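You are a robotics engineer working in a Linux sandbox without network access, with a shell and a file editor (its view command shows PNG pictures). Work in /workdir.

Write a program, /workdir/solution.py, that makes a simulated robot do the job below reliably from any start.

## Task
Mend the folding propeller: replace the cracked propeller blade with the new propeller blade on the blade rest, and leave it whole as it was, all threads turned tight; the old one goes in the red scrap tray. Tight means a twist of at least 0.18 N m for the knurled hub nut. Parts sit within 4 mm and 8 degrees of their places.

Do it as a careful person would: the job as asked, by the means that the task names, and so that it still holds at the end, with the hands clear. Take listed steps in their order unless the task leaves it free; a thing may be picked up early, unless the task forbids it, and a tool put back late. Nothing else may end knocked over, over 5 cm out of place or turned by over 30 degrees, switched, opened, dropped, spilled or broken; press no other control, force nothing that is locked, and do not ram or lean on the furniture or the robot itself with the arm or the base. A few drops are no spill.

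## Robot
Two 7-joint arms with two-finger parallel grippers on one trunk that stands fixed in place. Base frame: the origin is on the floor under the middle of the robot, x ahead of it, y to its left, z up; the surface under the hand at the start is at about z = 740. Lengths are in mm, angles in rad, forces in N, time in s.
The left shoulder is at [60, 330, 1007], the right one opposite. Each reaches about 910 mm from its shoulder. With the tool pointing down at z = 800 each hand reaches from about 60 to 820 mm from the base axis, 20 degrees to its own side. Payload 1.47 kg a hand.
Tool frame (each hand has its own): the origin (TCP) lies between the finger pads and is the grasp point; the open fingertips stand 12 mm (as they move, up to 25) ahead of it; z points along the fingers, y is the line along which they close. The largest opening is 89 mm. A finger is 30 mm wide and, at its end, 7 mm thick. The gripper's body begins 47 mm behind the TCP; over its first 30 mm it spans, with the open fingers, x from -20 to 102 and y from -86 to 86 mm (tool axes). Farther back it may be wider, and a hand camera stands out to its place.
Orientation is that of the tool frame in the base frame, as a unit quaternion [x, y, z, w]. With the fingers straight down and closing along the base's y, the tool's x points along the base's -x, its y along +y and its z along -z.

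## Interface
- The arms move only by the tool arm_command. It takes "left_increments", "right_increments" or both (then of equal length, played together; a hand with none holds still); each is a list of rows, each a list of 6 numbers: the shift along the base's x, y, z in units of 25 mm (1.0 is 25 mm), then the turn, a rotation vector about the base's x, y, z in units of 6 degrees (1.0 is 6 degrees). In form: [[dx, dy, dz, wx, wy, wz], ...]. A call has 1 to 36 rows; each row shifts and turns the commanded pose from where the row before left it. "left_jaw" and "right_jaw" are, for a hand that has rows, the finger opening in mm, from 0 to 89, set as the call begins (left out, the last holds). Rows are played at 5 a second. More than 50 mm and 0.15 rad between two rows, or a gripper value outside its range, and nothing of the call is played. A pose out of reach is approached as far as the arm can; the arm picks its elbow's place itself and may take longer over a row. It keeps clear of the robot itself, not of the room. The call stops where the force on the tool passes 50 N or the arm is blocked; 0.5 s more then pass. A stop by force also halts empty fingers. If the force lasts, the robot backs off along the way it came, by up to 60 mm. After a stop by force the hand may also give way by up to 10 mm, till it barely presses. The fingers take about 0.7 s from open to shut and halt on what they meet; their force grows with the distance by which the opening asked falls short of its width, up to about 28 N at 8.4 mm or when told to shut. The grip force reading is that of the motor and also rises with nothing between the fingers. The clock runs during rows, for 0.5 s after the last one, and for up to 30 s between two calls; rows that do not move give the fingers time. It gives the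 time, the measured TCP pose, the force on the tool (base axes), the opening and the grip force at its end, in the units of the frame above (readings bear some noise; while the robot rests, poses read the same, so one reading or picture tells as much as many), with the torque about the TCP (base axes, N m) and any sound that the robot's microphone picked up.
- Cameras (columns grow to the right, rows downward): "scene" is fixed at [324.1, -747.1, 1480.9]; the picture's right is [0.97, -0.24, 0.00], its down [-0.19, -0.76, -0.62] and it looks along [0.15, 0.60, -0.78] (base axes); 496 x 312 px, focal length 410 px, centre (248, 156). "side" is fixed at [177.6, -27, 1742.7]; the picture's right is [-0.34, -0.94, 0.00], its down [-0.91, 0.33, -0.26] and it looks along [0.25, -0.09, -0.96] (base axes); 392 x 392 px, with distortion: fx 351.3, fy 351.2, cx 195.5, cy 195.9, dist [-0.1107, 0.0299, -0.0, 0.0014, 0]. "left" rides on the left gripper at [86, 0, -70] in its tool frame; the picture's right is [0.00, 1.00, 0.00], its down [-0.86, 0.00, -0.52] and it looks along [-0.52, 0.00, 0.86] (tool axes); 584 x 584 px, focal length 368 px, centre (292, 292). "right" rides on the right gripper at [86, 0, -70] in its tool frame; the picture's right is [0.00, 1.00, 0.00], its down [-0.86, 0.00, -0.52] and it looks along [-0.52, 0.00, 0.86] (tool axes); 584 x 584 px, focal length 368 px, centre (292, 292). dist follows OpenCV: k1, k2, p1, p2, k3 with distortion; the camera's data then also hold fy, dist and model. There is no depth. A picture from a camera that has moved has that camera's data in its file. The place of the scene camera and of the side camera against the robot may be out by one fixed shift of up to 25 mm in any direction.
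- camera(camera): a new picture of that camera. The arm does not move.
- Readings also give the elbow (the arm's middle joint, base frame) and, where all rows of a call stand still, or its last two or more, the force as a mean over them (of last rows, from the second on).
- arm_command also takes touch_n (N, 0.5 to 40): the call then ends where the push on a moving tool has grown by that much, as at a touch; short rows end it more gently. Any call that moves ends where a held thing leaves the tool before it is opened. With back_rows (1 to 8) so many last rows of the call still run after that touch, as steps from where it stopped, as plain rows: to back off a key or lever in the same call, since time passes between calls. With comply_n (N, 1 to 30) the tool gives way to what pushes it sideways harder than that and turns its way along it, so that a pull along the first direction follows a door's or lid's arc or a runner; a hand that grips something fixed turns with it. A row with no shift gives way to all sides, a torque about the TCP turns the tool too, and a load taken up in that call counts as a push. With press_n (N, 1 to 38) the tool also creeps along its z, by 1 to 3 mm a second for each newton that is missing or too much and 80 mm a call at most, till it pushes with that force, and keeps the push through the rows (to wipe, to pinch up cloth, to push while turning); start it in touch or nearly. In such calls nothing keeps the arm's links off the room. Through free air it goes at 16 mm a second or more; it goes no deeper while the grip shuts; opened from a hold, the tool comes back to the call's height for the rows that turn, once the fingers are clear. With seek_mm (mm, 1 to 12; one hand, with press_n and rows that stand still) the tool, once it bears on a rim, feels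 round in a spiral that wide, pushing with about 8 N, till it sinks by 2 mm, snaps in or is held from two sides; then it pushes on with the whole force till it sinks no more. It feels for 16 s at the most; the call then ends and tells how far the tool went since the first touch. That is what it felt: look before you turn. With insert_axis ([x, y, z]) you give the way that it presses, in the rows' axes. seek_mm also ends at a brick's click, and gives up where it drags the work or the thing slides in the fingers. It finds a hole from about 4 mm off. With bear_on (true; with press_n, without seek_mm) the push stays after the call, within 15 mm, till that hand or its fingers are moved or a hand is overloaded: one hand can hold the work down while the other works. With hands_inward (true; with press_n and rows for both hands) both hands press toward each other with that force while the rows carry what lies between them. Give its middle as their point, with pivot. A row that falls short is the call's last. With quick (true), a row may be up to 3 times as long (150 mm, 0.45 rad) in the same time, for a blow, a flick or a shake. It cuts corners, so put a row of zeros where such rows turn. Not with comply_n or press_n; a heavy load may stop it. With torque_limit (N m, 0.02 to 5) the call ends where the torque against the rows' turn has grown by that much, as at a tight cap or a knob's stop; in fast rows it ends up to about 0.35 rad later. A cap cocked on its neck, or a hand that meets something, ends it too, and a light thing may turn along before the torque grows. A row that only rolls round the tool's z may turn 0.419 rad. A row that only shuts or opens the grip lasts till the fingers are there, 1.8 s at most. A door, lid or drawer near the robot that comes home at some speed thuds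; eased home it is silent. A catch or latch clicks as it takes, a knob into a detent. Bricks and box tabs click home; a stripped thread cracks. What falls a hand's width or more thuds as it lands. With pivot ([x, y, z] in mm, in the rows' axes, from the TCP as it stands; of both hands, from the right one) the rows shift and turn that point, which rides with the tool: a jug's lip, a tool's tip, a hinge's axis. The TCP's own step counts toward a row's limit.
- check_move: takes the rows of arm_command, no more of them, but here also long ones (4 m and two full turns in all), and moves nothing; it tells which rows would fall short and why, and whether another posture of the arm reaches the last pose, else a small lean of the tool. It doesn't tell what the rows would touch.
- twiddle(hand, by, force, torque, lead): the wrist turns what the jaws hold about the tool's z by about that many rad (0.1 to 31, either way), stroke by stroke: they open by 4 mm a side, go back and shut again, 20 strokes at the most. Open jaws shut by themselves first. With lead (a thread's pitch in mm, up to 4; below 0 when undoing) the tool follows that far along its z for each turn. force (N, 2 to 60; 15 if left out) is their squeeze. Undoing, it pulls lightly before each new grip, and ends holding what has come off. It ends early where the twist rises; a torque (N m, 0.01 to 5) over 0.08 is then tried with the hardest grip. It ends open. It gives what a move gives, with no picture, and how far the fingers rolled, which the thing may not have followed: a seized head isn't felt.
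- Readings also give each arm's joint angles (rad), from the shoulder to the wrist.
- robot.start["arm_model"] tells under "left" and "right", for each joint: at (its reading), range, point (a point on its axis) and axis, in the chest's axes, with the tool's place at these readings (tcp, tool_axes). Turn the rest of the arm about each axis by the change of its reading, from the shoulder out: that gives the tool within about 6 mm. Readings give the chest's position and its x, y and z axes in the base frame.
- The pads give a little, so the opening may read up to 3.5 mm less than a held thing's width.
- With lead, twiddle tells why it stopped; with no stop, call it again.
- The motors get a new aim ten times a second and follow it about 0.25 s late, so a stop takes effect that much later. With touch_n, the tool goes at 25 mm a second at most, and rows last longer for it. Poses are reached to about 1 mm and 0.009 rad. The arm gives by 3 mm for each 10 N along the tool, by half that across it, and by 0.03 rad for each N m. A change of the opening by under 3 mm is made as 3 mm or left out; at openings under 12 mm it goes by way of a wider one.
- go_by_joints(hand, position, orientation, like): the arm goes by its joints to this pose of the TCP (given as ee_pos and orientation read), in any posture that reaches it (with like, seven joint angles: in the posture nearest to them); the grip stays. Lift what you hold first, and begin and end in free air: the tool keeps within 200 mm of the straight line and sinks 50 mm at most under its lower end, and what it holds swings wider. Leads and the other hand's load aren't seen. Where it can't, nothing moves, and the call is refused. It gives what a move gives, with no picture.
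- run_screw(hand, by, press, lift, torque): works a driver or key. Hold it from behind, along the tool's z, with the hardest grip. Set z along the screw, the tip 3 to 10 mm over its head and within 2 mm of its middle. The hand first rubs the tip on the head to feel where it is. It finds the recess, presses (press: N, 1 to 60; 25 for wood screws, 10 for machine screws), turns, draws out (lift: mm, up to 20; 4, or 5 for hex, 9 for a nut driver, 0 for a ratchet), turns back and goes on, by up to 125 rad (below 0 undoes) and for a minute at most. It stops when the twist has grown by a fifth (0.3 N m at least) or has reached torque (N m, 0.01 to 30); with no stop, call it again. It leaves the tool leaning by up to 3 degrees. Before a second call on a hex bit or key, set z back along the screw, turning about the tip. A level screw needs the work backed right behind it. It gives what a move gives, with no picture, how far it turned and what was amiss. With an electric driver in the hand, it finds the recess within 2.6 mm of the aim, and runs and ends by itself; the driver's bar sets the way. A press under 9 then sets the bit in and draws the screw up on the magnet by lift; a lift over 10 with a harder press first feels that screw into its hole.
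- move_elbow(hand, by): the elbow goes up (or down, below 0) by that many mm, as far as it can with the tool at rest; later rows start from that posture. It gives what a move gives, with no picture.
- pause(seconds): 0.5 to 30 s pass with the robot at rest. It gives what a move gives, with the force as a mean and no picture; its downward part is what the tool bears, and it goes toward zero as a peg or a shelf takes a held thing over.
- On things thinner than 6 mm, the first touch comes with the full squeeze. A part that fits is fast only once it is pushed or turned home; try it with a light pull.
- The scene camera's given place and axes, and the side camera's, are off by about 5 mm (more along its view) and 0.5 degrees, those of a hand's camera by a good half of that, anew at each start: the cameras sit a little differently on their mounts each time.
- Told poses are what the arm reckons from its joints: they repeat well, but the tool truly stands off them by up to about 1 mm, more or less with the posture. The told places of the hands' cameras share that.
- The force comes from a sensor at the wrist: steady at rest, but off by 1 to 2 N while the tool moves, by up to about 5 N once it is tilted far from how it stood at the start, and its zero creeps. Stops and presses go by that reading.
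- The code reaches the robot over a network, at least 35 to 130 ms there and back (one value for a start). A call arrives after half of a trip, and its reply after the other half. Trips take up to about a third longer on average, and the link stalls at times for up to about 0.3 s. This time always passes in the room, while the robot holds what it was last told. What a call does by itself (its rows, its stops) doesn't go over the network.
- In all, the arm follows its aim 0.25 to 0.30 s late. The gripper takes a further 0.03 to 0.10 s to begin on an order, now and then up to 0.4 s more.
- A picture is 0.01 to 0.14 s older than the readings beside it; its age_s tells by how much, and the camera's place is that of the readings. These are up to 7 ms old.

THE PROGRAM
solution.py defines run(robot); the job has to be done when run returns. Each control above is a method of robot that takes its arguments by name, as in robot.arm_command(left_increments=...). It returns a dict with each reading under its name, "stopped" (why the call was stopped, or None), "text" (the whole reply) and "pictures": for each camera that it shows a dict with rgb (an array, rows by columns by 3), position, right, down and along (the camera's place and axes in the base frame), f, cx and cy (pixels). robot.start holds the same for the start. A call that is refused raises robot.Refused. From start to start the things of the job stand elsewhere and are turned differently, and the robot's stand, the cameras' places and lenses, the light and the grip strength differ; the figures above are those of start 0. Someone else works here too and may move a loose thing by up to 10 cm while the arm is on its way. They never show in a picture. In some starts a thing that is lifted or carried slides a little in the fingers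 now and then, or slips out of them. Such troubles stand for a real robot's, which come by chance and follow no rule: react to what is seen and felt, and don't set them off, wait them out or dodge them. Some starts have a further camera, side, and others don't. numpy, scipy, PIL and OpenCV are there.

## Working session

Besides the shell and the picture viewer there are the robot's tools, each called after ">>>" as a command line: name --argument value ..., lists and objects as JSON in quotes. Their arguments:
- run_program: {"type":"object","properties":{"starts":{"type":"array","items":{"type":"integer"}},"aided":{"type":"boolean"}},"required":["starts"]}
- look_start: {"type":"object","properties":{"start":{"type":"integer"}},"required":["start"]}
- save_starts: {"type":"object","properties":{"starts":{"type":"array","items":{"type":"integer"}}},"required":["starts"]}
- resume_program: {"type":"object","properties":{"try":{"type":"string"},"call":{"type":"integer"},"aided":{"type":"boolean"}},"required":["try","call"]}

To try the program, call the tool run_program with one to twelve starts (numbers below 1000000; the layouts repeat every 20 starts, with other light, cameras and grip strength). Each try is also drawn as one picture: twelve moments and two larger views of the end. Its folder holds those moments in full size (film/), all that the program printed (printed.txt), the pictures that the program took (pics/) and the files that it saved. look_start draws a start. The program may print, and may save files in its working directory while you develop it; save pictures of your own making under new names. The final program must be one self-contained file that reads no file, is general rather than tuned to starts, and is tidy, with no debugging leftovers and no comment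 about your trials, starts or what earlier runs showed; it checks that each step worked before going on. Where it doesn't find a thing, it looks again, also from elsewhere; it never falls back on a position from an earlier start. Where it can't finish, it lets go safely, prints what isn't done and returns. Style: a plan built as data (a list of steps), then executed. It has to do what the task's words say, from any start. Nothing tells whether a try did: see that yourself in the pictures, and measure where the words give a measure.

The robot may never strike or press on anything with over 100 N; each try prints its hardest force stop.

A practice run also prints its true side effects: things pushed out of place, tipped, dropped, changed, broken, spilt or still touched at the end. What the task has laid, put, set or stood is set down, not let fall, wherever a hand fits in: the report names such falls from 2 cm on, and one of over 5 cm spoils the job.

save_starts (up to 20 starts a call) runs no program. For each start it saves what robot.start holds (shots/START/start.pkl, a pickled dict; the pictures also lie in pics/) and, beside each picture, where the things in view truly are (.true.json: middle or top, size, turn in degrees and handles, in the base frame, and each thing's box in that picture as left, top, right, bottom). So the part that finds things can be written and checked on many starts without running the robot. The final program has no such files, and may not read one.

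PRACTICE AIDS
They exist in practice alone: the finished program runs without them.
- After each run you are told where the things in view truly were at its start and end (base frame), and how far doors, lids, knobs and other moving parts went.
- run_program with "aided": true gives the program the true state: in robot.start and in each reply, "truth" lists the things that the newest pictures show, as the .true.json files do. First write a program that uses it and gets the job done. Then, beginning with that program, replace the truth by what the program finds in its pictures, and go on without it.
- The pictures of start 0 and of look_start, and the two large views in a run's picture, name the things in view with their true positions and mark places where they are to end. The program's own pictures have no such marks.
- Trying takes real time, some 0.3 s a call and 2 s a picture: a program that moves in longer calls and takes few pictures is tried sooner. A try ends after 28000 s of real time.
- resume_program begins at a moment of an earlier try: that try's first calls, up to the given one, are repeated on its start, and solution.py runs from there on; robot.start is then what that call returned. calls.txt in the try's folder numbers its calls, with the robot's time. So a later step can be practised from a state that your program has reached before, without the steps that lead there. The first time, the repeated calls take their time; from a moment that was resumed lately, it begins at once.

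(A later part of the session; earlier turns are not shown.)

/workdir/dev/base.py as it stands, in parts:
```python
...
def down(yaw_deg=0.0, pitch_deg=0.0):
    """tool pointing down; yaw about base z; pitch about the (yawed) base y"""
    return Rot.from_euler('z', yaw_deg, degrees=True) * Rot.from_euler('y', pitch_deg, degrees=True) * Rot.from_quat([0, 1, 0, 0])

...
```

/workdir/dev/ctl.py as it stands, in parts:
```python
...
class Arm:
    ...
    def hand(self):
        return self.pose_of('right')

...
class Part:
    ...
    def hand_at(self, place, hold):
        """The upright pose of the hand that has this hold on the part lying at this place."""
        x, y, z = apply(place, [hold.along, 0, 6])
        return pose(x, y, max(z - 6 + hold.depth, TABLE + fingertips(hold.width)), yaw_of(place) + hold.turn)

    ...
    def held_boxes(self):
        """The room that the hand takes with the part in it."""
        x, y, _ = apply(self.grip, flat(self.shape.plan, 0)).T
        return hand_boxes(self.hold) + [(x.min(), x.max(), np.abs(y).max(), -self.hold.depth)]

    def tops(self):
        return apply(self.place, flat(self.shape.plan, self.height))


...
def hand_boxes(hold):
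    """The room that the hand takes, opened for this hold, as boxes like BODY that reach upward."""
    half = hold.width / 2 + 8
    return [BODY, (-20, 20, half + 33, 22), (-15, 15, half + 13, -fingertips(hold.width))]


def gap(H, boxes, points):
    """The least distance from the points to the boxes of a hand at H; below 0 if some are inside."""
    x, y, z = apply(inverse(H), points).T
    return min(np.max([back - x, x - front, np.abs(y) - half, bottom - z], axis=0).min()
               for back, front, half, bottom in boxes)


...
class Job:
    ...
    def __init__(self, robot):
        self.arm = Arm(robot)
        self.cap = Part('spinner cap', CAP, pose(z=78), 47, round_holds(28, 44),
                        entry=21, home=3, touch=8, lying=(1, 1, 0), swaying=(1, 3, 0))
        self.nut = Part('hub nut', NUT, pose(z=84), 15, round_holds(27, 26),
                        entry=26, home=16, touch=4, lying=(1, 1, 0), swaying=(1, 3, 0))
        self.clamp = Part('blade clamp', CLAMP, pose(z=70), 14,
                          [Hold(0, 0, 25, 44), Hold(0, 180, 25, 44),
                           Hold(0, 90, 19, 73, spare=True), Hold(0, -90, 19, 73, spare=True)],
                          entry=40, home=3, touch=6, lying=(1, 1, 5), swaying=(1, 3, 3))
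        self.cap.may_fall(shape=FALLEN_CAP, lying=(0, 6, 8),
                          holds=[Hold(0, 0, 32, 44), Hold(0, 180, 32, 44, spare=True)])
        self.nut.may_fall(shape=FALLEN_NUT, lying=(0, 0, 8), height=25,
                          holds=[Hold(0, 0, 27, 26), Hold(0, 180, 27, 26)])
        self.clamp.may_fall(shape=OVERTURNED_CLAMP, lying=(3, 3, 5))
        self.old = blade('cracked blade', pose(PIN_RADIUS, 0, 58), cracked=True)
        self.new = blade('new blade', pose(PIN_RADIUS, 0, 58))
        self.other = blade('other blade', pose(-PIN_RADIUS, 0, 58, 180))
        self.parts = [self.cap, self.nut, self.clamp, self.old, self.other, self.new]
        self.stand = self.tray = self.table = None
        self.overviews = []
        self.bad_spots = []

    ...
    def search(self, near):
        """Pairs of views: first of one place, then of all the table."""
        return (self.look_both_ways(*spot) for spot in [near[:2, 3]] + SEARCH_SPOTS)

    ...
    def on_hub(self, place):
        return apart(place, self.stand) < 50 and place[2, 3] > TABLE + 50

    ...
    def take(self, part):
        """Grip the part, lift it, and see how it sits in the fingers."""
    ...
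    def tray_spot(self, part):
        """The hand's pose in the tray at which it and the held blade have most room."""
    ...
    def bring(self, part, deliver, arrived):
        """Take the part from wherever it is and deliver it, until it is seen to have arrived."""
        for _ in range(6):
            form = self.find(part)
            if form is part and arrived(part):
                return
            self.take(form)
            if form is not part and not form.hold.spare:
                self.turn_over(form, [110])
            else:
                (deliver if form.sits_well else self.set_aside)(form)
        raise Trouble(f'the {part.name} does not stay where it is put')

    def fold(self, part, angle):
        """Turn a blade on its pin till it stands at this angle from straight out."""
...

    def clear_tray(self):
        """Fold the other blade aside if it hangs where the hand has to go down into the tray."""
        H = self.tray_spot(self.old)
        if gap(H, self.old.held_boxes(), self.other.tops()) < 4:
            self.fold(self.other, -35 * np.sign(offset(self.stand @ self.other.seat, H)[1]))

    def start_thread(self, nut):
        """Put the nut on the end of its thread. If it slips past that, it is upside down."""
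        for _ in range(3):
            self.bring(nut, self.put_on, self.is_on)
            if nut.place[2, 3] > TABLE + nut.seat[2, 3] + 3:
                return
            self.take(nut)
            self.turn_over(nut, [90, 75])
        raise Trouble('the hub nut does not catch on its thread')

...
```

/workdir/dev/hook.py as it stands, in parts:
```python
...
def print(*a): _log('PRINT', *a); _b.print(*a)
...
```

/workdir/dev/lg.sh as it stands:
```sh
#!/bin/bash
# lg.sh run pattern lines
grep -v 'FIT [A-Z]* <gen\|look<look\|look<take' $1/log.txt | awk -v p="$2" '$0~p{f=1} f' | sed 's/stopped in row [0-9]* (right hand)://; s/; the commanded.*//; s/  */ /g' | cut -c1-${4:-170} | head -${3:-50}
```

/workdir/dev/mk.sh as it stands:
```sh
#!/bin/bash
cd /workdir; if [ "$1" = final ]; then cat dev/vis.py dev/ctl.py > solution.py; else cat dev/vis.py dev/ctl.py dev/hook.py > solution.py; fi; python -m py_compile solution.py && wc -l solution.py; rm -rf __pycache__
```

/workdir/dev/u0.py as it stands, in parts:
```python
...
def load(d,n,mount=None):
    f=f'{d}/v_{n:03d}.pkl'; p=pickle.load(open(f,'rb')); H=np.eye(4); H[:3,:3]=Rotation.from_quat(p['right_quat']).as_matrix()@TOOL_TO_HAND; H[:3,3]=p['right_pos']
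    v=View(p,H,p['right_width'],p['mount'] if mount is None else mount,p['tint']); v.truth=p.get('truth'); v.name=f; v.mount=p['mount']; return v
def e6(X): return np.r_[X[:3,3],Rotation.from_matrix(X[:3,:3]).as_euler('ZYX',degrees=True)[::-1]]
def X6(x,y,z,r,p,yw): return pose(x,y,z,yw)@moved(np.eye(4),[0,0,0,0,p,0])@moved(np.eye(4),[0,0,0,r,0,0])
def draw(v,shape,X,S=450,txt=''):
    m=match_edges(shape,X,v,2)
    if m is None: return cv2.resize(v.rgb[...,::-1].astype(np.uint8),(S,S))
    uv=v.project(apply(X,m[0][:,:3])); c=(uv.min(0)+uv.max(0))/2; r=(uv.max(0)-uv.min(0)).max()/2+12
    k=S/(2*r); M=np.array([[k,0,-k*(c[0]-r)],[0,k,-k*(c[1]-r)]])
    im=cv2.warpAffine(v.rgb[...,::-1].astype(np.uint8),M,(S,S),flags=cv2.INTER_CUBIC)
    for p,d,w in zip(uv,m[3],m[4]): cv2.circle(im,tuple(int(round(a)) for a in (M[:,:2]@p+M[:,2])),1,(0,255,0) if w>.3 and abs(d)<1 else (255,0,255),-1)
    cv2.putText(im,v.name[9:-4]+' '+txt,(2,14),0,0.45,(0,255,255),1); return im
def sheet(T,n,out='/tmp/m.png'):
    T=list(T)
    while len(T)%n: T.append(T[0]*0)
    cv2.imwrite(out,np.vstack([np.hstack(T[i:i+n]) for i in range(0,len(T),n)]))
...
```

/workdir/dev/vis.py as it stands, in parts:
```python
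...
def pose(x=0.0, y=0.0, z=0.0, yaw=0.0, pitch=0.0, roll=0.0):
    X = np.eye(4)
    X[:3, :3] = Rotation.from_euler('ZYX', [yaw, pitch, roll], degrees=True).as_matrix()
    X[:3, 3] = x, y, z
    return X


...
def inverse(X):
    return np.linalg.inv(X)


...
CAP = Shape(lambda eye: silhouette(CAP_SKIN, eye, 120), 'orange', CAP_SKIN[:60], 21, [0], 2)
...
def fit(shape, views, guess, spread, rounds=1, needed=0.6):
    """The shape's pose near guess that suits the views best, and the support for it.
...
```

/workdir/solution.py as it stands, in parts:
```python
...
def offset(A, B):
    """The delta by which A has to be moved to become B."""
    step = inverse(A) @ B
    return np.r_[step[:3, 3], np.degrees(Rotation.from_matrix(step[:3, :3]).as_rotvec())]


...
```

```bash
cd /workdir; cat > /tmp/t4.py <<'E'
exec(open('/workdir/dev/u0.py').read().split("if __name__")[0])
import re
d='runs/038_start204'; T=[]
for l in open(d+'/log.txt'):
    m=re.match(r'\s+FIT (CAP) measure_grip pic(\d+) s=(\S+) col=(\S+) X=\[(.*?)\]',l)
    if m and int(m[2]) in (55,56,60,76,95,96): T.append(draw(load(d,int(m[2])),CAP,X6(*map(float,m[5].split())),500,m[3]))
sheet(T,3)
E
python /tmp/t4.py
```

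```text
(no output)
```

View /tmp/m.png

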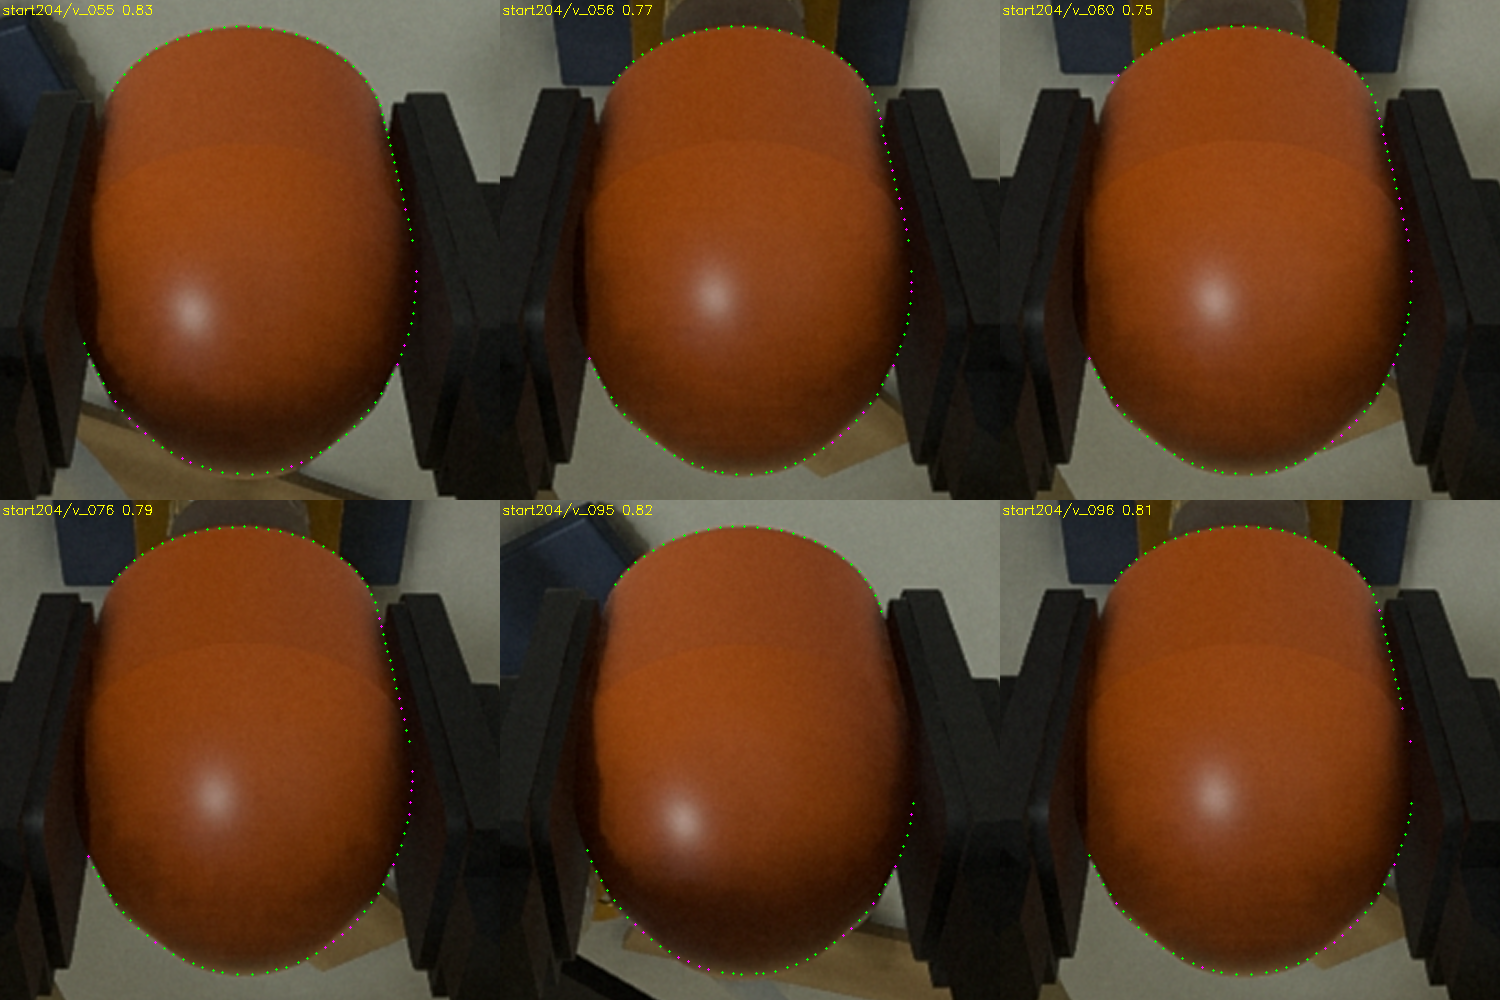

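```bash
cd /workdir; cat > /tmp/t5.py <<'E'
import re,glob,os,numpy as np,collections
np.set_printoptions(precision=1,suppress=True,linewidth=200)
S=collections.defaultdict(list)
for f in sorted(glob.glob('runs/0[1-9]*/log.txt')):
    d=os.path.dirname(f)[5:]
    if int(d[:3])<15: continue
    step=None;n=0;g=[];st=None;zs=[]
    for l in open(f):
        if l.startswith('== done'):
            if n: S[step].append((d,n,g[0],g[-1],zs))
        elif l.startswith('=='): step=l[3:].strip();n=0;g=[];zs=[];last=None;put=False
        elif 'GRIP' in l: last=np.array(re.search(r'\[(.*?)\]',l)[1].split(),float); put=False
        elif 'feel<put_on' in l:
            if not put: n+=1; g.append(last); put=True; zs.append(0)
            zs[-1]=float(re.search(r'\[(.*?)\]',l)[1].split()[2])+last[2]
for k,v in S.items():
    print(k,len(v),sorted(collections.Counter(x[1] for x in v).items()))
v=S['snap the spinner cap back on']
G=np.array([x[2] for x in v]); print('mean',G.mean(0),'sd',G.std(0))
for x in v:
    if x[1]>1: print(x[0],x[1],x[2],x[3],np.array(x[4][:8]))
E
python /tmp/t5.py | cut -c1-220
```

```text
put the new blade on its pin 102 [(1, 89), (2, 8), (3, 3), (7, 1), (12, 1)]
put the blade clamp back 98 [(1, 88), (2, 8), (6, 2)]
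put the hub nut back and tighten it 63 [(1, 61), (2, 2)]
snap the spinner cap back on 92 [(1, 69), (2, 12), (3, 4), (4, 1), (6, 1), (7, 2), (20, 1), (37, 1), (90, 1)]
put the hub nut back 35 [(1, 21), (2, 12), (3, 2)]
mean [ -0.6   0.1 -26.7   0.1   1.6   0. ] sd [1.  0.8 0.8 0.3 1.1 0. ]
015_start42 3 [ -1.9  -0.6 -26.9   0.6   3.    0. ] [ -1.5  -0.5 -26.9   0.6   2.6   0. ] [825.4 824.1 817.5]
015_start43 3 [  0.    0.4 -27.2  -0.1   0.5   0. ] [ -0.1   0.9 -27.3  -0.    1.    0. ] [825.  824.4 817.8]
015_start44 3 [ -0.7   0.7 -28.1   0.3   2.9  -0. ] [ -0.8   0.7 -28.1   0.4   2.6  -0. ] [824.9 824.4 818.1]
015_start45 2 [  0.1  -0.3 -27.1  -0.2   0.5   0. ] [  0.   -0.8 -27.1  -0.5   0.8   0. ] [824.4 817.7]
015_start46 2 [ -0.7  -0.7 -26.3   0.2   2.1   0. ] [ -1.   -0.9 -26.5  -0.1   2.3   0. ] [824.8 817.9]
015_start47 2 [  0.1   1.3 -26.9   0.2   2.   -0. ] [  0.2   1.4 -26.9   0.1   1.9  -0. ] [824.  818.1]
015_start53 7 [ -2.5   1.2 -27.4   0.1   2.4   0. ] [ -2.7   1.2 -27.1   0.2   2.5   0. ] [824.1 823.9 824.2 825.5 825.8 825.7 817.6]
016_start55 2 [ -0.1  -1.1 -27.3   0.    2.2   0. ] [ -0.3  -1.  -27.3  -0.    2.2   0. ] [824.1 817.5]
016_start58 3 [ -0.5  -1.  -26.8   0.3   2.1   0. ] [ -0.4  -1.3 -26.3   0.2   2.    0. ] [824.6 824.5 818.3]
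016_start63 20 [ -0.9   1.  -26.7   0.1   2.4   0. ] [  0.7   0.9 -27.5   0.1   2.5  -0. ] [824.3 823.  824.8 824.1 826.2 826.4 825.1 824.7]
016_start64 90 [ -0.1   0.7 -27.4  -0.1   2.9  -0. ] [ -0.4   1.  -26.7   0.7   3.   -0. ] [824.8 825.4 825.  825.3 826.3 826.6 824.6 824.8]
020_start72 2 [  0.2   0.6 -27.1  -0.2  -0.2  -0. ] [  0.2   0.5 -27.   -0.   -0.4   0. ] [823.4 818.1]
020_start75 2 [ -1.   -1.1 -24.6  -0.2   2.3  -0. ] [ -0.9  -0.8 -24.7  -0.2   1.9   0. ] [824.2 817.8]
024_start118 2 [ -0.5   0.6 -26.    0.1   1.6  -0. ] [ -2.2   0.6 -26.    0.2   3.7   0. ] [823.9 818.3]
026_start83 2 [ -0.1  -0.4 -27.3   0.1   1.1   0. ] [ -0.3  -0.6 -27.7   0.1   1.5   0. ] [825.7 817.6]
026_start84 2 [ -0.6   0.9 -25.6   0.4   2.9  -0. ] [ -0.6   0.9 -25.4   0.4   2.6  -0. ] [823.9 818. ]
034_start12 2 [  1.2   1.7 -25.8   0.    0.8  -0. ] [  1.3   1.8 -26.1   0.3   1.1  -0. ] [824. 818.]
034_start6 7 [ -1.5   0.1 -28.9   0.1   2.4   0. ] [ -1.9  -0.1 -28.8   0.2   3.2   0. ] [824.5 824.9 824.8 826.  826.  825.7 818.5]
035_start1 6 [ -1.6  -1.3 -26.9  -0.6   3.   -0. ] [ -1.   -0.9 -27.   -0.5   2.4  -0. ] [824.  824.  823.9 824.4 823.3 817.2]
035_start2 2 [ -1.3  -0.8 -25.4  -0.1   1.9   0. ] [ -1.3  -0.7 -25.3  -0.2   2.2   0. ] [823.9 817.6]
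035_start4 2 [ -0.7  -0.8 -27.2  -0.4   2.5  -0. ] [ -0.8  -0.4 -26.9  -0.2   2.2  -0. ] [824.  818.7]
037_start207 4 [ -2.5  -0.9 -26.2  -0.5   3.5  -0. ] [ -2.2  -0.6 -26.   -0.5   2.8  -0. ] [825.9 824.2 824.9 818.5]
038_start204 37 [ -0.5  -1.4 -27.   -0.5   2.   -0. ] [ -1.8  -1.2 -25.6  -0.4   2.6  -0. ] [824.8 826.1 824.8 824.7 825.9 825.7 825.7 824.8]
```

```bash
cd /workdir; cat > /tmp/t6.py <<'E'
exec(open('/workdir/dev/u0.py').read().split("if __name__")[0])
import re
R=[]
for f in sorted(glob.glob('runs/0[2-9]*/log.txt')):
    d=os.path.dirname(f); step=None; k=0
    for l in open(f):
        if l.startswith('=='): step=l[3:].strip(); k=0
        m=re.match(r'\s+FIT (CAP) measure_grip pic(\d+) s=(\S+) col=(\S+) X=\[(.*?)\]',l)
        if m and step.startswith('snap') and k<2:
            try: v=load(d,int(m[2]))
            except Exception: continue
            X=X6(*map(float,m[5].split())); G=inverse(v.hand)@X
            G0=pose(*G[:3,3])
            Xa,sa=fit(CAP,[v],v.hand@G0,[3,1,3,0,0,0],3,.45); Ga=inverse(v.hand)@Xa
            R.append((k,*e6(G)[:5],float(m[3]),*Ga[:3,3],sa)); k+=1
            if d[-2:] in('04','64','63'): print(d,np.round(R[-1],2))
R=np.array(R)
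for k in (0,1):
    a=R[R[:,0]==k][:,1:]; print(k,len(a),'mean',a.mean(0),'\n   sd',a.std(0)); print('  pitch',np.sort(a[:,4]).round(1)); print('  ds',np.sort(a[:,5]-a[:,9]).round(2))
E
python /tmp/t6.py | cut -c1-600
```

```text
runs/038_start204 [  0.    -0.28  -0.85 -27.1    0.04   0.02   0.83  -0.29  -0.87 -27.11   0.82]
runs/038_start204 [  1.    -0.47  -1.41 -26.99  -0.46   2.02   0.77  -0.19  -1.27 -26.69   0.73]
0 71 mean [ -0.43   0.02 -26.54   0.08   1.03   0.83  -0.25   0.01 -26.48   0.81] 
   sd [0.64 0.77 1.35 0.37 1.43 0.06 0.68 0.75 0.95 0.07]
  pitch [-3.5 -2.7 -1.5 -1.4 -1.3 -1.3 -1.2 -0.8 -0.7 -0.6 -0.6 -0.5 -0.4 -0.4 -0.3  0.   0.1  0.1  0.1  0.2  0.5  0.5  0.5  0.6  0.7  0.8  0.8  0.9  1.   1.   1.   1.1  1.2  1.2  1.2  1.3  1.3  1.3  1.5
  1.5  1.5  1.6  1.6  1.7  1.7  1.7  1.7  1.8  1.8  1.8  1.9  1.9  1.9  2.   2.   2.1  2.1  2.2  2.3  2.3  2.3  2.6  2.6  2.7  2.7  2.7  2.9  3.1  3.2  3.3  4.1]
  ds [-0.01 -0.01 -0.01 -0.01 -0.01 -0.   -0.   -0.   -0.   -0.   -0.   -0.   -0.   -0.    0.    0.    0.    0.    0.    0.    0.    0.    0.    0.    0.    0.01  0.01  0.01  0.01  0.01  0.01  0.01  0.01
  0.01  0.01  0.01  0.01  0.01  0.01  0.01  0.02  0.02  0.02  0.02  0.02  0.02  0.02  0.02  0.02  0.02  0.02  0.02  0.03  0.03  0.03  0.03  0.03  0.03  0.03  0.03  0.04  0.05  0.05  0.05  0.05  0.06
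  0.06  0.06  0.06  0.07  0.08]
1 71 mean [ -0.65   0.07 -26.71   0.06   1.55   0.83  -0.45   0.05 -26.48   0.81] 
   sd [1.01 0.79 0.84 0.31 1.13 0.06 0.96 0.75 0.87 0.06]
  pitch [-2.3 -1.3 -1.  -0.5 -0.2 -0.2 -0.1 -0.   0.   0.1  0.3  0.5  0.5  0.6  0.7  0.7  0.8  1.   1.1  1.2  1.2  1.2  1.3  1.4  1.5  1.5  1.5  1.6  1.6  1.6  1.6  1.6  1.7  1.7  1.7  1.7  1.7  1.8  1.8
  1.9  1.9  1.9  1.9  2.   2.   2.1  2.1  2.1  2.2  2.2  2.2  2.3  2.3  2.3  2.3  2.4  2.4  2.5  2.5  2.5  2.6  2.6  2.6  2.9  2.9  2.9  3.   3.1  3.2  3.3  3.6]
  ds [-0.01 -0.01 -0.01 -0.01 -0.01 -0.01 -0.01 -0.01 -0.01 -0.01 -0.   -0.    0.    0.    0.    0.    0.    0.    0.    0.    0.01  0.01  0.01  0.01  0.01  0.01  0.01  0.01  0.01  0.01  0.01  0.01  0.01
  0.01  0.02  0.02  0.02  0.02  0.02  0.02  0.02  0.02  0.02  0.02  0.02  0.02  0.02  0.02  0.02  0.03  0.03  0.03  0.03  0.03  0.03  0.03  0.03  0.03  0.03  0.04  0.04  0.04  0.04  0.04  0.04  0.04
  0.04  0.05  0.06  0.07  0.09]
```

```bash
cd /workdir; cat > /tmp/t7.py <<'E'
import re,glob,os,numpy as np,collections
np.set_printoptions(precision=1,suppress=True,linewidth=200)
S=collections.defaultdict(list)
for f in sorted(glob.glob('runs/0[1-9]*/log.txt')):
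    d=os.path.dirname(f)[5:]
    if int(d[:3]) not in (15,16,20,26,28): continue
    for l in open(f):
        if l.startswith('==') and not l.startswith('== done'): step=l[3:].strip(); first=True
        elif 'GRIP' in l: last=np.array(re.search(r'\[(.*?)\]',l)[1].split(),float)
        elif 'feel<put_on' in l and first: S[step[:20]].append(last); first=False
for k,v in S.items():
    v=np.array(v); print(k,len(v),'mean',v.mean(0),'sd',v.std(0)); print('   pitch',np.percentile(v[:,4],[0,5,25,50,75,95,100]),'roll',np.percentile(v[:,3],[0,5,50,95,100]),'x',np.percentile(v[:,0],[0,5,50,95,100]),'z',np.percentile(v[:,2],[0,5,50,95,100]))
E
python /tmp/t7.py | cut -c1-250
```

```text
put the new blade on 55 mean [  0.9  -0.2 -27.9  -1.2   0.9  -3.6] sd [ 0.8  0.8  1.4  1.4  1.6 23.3]
   pitch [-3.7 -2.   0.6  1.   1.3  3.3  6.3] roll [-4.8 -3.7 -1.   0.8  1.1] x [-1.5 -0.4  1.   2.   2.7] z [-32.5 -31.6 -28.  -26.2 -25.9]
put the blade clamp  53 mean [ -0.4   0.  -24.8  -0.1   0.1  -3.4] sd [ 0.8  0.8  1.4  0.5  0.3 24.5]
   pitch [-1.1 -0.2  0.   0.1  0.3  0.4  0.5] roll [-3.5 -0.5  0.   0.3  0.7] x [-3.2 -1.8 -0.3  0.6  0.9] z [-31.1 -27.4 -24.5 -23.7 -23.4]
put the hub nut back 54 mean [ -0.7   0.  -26.3  -0.    0.7   0. ] sd [1.2 0.7 0.6 0.2 0.2 0. ]
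   pitch [0.1 0.3 0.5 0.7 0.8 1.  1.2] roll [-0.7 -0.3  0.   0.3  0.7] x [-5.2 -2.6 -0.6  1.   1.6] z [-28.3 -27.  -26.5 -25.1 -24.6]
snap the spinner cap 53 mean [ -0.5   0.  -26.8   0.1   1.6   0. ] sd [0.7 0.7 0.8 0.3 1.1 0. ]
   pitch [-1.3 -0.4  1.   2.   2.4  2.9  3.1] roll [-0.5 -0.3  0.1  0.6  0.9] x [-2.5 -1.9 -0.5  0.4  1.1] z [-28.7 -28.2 -26.9 -25.4 -24.6]
```

```bash
cd /workdir; sed -i "s/entry=21, home=3, touch=8, lying=(1, 1, 0), swaying=(1, 3, 0))/entry=21, home=3, touch=8, lying=(1, 1, 0), swaying=(0, 0, 0))/" dev/ctl.py; grep -n "entry=21" dev/ctl.py; dev/lg.sh runs/038_start213 'DROP cracked' 700 190 | grep -vE 'fitted|glance' | head -75
```

```text
349:                        entry=21, home=3, touch=8, lying=(1, 1, 0), swaying=(0, 0, 0))
DROP cracked blade [345.4 92. 915.2 -0.2 0. -89.5]
131 move<travel<look_from<scrap t=428 [312.5 147.1 915.3 -0. -0.3 -88.2] F=[0.1, -0.9, -0.4] w=28.8 j3=0.8 j7=-17 heard: thud
133 set_opening<call<move<travel t=431 [312.6 147.7 915.5 -0. -0.3 -88.2] F=[0.0, -0.4, 0.0] w=38.8 j3=0.8 j7=-17 
133 move<travel<look_from<scrap t=431 [312.6 147.7 915.5 -0. -0.3 -88.2] F=[0.0, -0.4, 0.0] w=38.8 j3=0.8 j7=-17 
PRINT While trying to put the cracked blade in the scrap tray: the cracked blade slipped out of the fingers.
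134 move<withdraw<recover t=432 [ 312.9 148. 1000. -0.1 0.2 -88.2] F=[0.1, -0.5, -0.3] w=88.8 j3=0.8 j7=-21 
135 swing_to<recover t=435 [ 430.9 -335.8 1100.3 0. -0.2 -90. ] F=[0.1, -0.3, -0.1] w=88.8 j3=-0.1 j7=-89 
 PIC 29
 PIC 30
 PIC 31
 PIC 32
 PIC 33
 PIC 34
149 move<travel<look_from<look_closely t=480 [ 403. 102.3 915.1 -0.1 -0.1 -101.2] F=[0.0, -0.6, -0.1] w=38.8 j3=0.7 j7=-16 
150 feel<travel<look_from<look_closely t=484 [ 402.7 101.5 831.6 -0.1 -0.1 -101.3] F=[0.0, -0.4, 0.0] w=38.8 j3=0.6 j7=-12 
 PIC 35
 FIT BLADE look_closely pic35 s=0.84 col=0.91 X=[ 401.8 102.2 752.8 -13.2 1.1 -100.9] d=[-0.3 -1.5 1.4 -3.1 0.3 0.3]
152 move<rise<travel<reach_for t=486 [ 402.7 101.6 832.6 -0.1 -0.1 -101.3] F=[-0.2, -0.5, 0.0] w=38.8 j3=0.6 j7=-12 
153 move<travel<reach_for<take t=487 [ 402.6 101.6 832.5 -0.1 -0.1 -101.3] F=[-0.1, -0.6, 0.1] w=38.8 j3=0.6 j7=-12 
154 feel<close_in<reach_for<take t=488 [ 404.6 102.2 823. 0.7 -0.1 -101.3] F=[-0.2, -0.2, 3.1] w=39.2 j3=0.6 j7=-12 the force on the tool changed by as much as was asked
PRINT While trying to put the cracked blade in the scrap tray: the fingers met something over the cracked blade.
155 move<rise<travel<look_from t=491 [ 402.7 102.6 913.5 0. 0. -100.8] F=[0.1, -0.4, -0.3] w=38.8 j3=0.7 j7=-17 
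 PIC 36
 PIC 37
160 move<travel<look_from<look_closely t=510 [ 403. 102.2 913.2 0.1 -0.1 -100.7] F=[-0.2, -0.6, 0.0] w=39.2 j3=0.7 j7=-16 
161 feel<travel<look_from<look_closely t=514 [ 404. 101.5 831.8 0.1 -0.1 -100.9] F=[0.0, -0.3, 0.0] w=39.2 j3=0.6 j7=-12 
 PIC 38
 FIT BLADE look_closely pic38 s=0.77 col=0.91 X=[ 401.7 102.5 752.4 -13.6 1.1 -100.9] d=[-0.4 -0.9 1.1 0.2 0.3 0.1]
163 move<rise<travel<reach_for t=516 [ 403.8 101.9 833.2 0.2 0. -100.9] F=[-0.3, -0.6, 0.1] w=39.2 j3=0.6 j7=-12 
164 move<travel<reach_for<take t=517 [ 403. 102.3 833. 0.1 -0.1 -100.9] F=[0.1, -0.7, -0.1] w=39.2 j3=0.6 j7=-12 
165 feel<close_in<reach_for<take t=518 [ 404.1 103.3 823. 0.3 0. -100.7] F=[-0.7, -0.5, 3.4] w=39.6 j3=0.6 j7=-12 the force on the tool changed by as much as was asked
PRINT While trying to put the cracked blade in the scrap tray: the fingers met something over the cracked blade.
166 move<rise<travel<look_from t=521 [ 403.1 102.7 912.8 0.2 0. -100.8] F=[-0.3, -0.4, -0.1] w=39.2 j3=0.7 j7=-16 
 PIC 39
 PIC 40
171 move<travel<look_from<look_closely t=537 [403.4 101.7 913.8 -0.2 -0. 79. ] F=[-0.2, -0.6, -0.3] w=38.8 j3=0.3 j7=157 
172 feel<travel<look_from<look_closely t=541 [403.6 101.1 830.9 -0.2 -0. 79.1] F=[0.0, -0.5, 0.0] w=38.8 j3=0.3 j7=160 
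 PIC 41
 FIT BLADE look_closely pic41 s=0.90 col=0.73 X=[ 401.7 102. 751.3 -13.5 -0. -100.9] d=[-0.2 -0.7 0.4 -0.5 -0.6 -0.1]
174 move<travel<reach_for<take t=542 [403.1 101.4 830.7 -0.2 -0. 79.1] F=[-0.2, -0.5, -0.1] w=38.8 j3=0.3 j7=160 
175 feel<close_in<reach_for<take t=544 [403.8 102.3 822.5 -0.7 0. 78.8] F=[-0.5, -1.6, 2.9] w=39.2 j3=0.3 j7=161 the force on the tool changed by as much as was asked
PRINT While trying to put the cracked blade in the scrap tray: the fingers met something over the cracked blade.
176 move<rise<travel<look_from t=546 [403.3 101.4 913.4 -0. 0.2 79.1] F=[-0.7, -0.3, -0.3] w=38.8 j3=0.3 j7=157 
 PIC 42
 PIC 43
```

View /workdir/runs/038_start213/film.png

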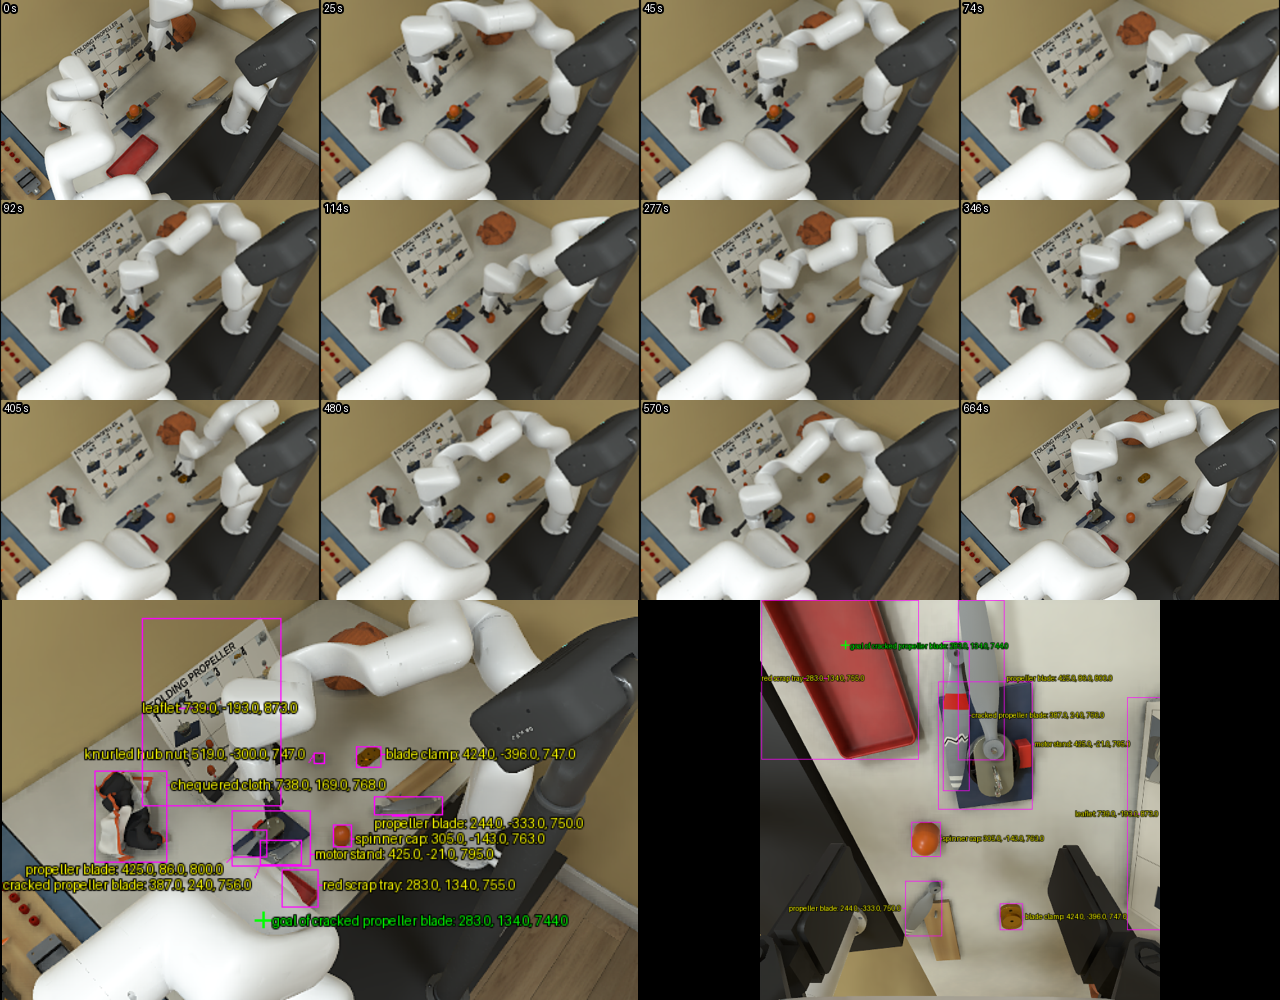

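```bash
cd /workdir; python - <<'E'
p='dev/ctl.py'; s=open(p).read()
old=s[s.index("    def clear_tray(self):"):s.index("    def start_thread(self, nut):")]
new='''    def make_room(self, H, boxes):
        """Fold the other blade aside if it hangs where the hand has to go down."""
        if self.other.place is None or gap(H, boxes, self.other.tops()) < 4:
            self.fold(self.other, -35 * np.sign(offset(self.stand @ self.other.seat, H)[1]))

    def clear_tray(self):
        self.make_room(self.tray_spot(self.old), self.old.held_boxes())

'''
s=s.replace(old,new)
s=s.replace("""                return
            self.take(form)
""","""                return
            if part in (self.old, self.new) and not self.on_hub(part.place):
                self.make_room(part.hand_at(part.place, part.holds[0]), hand_boxes(part.holds[0]))
            self.take(form)
""")
open(p,'w').write(s)
E
dev/mk.sh && cat dev/drophook.py >> solution.py
```

```text
1448 solution.py
```

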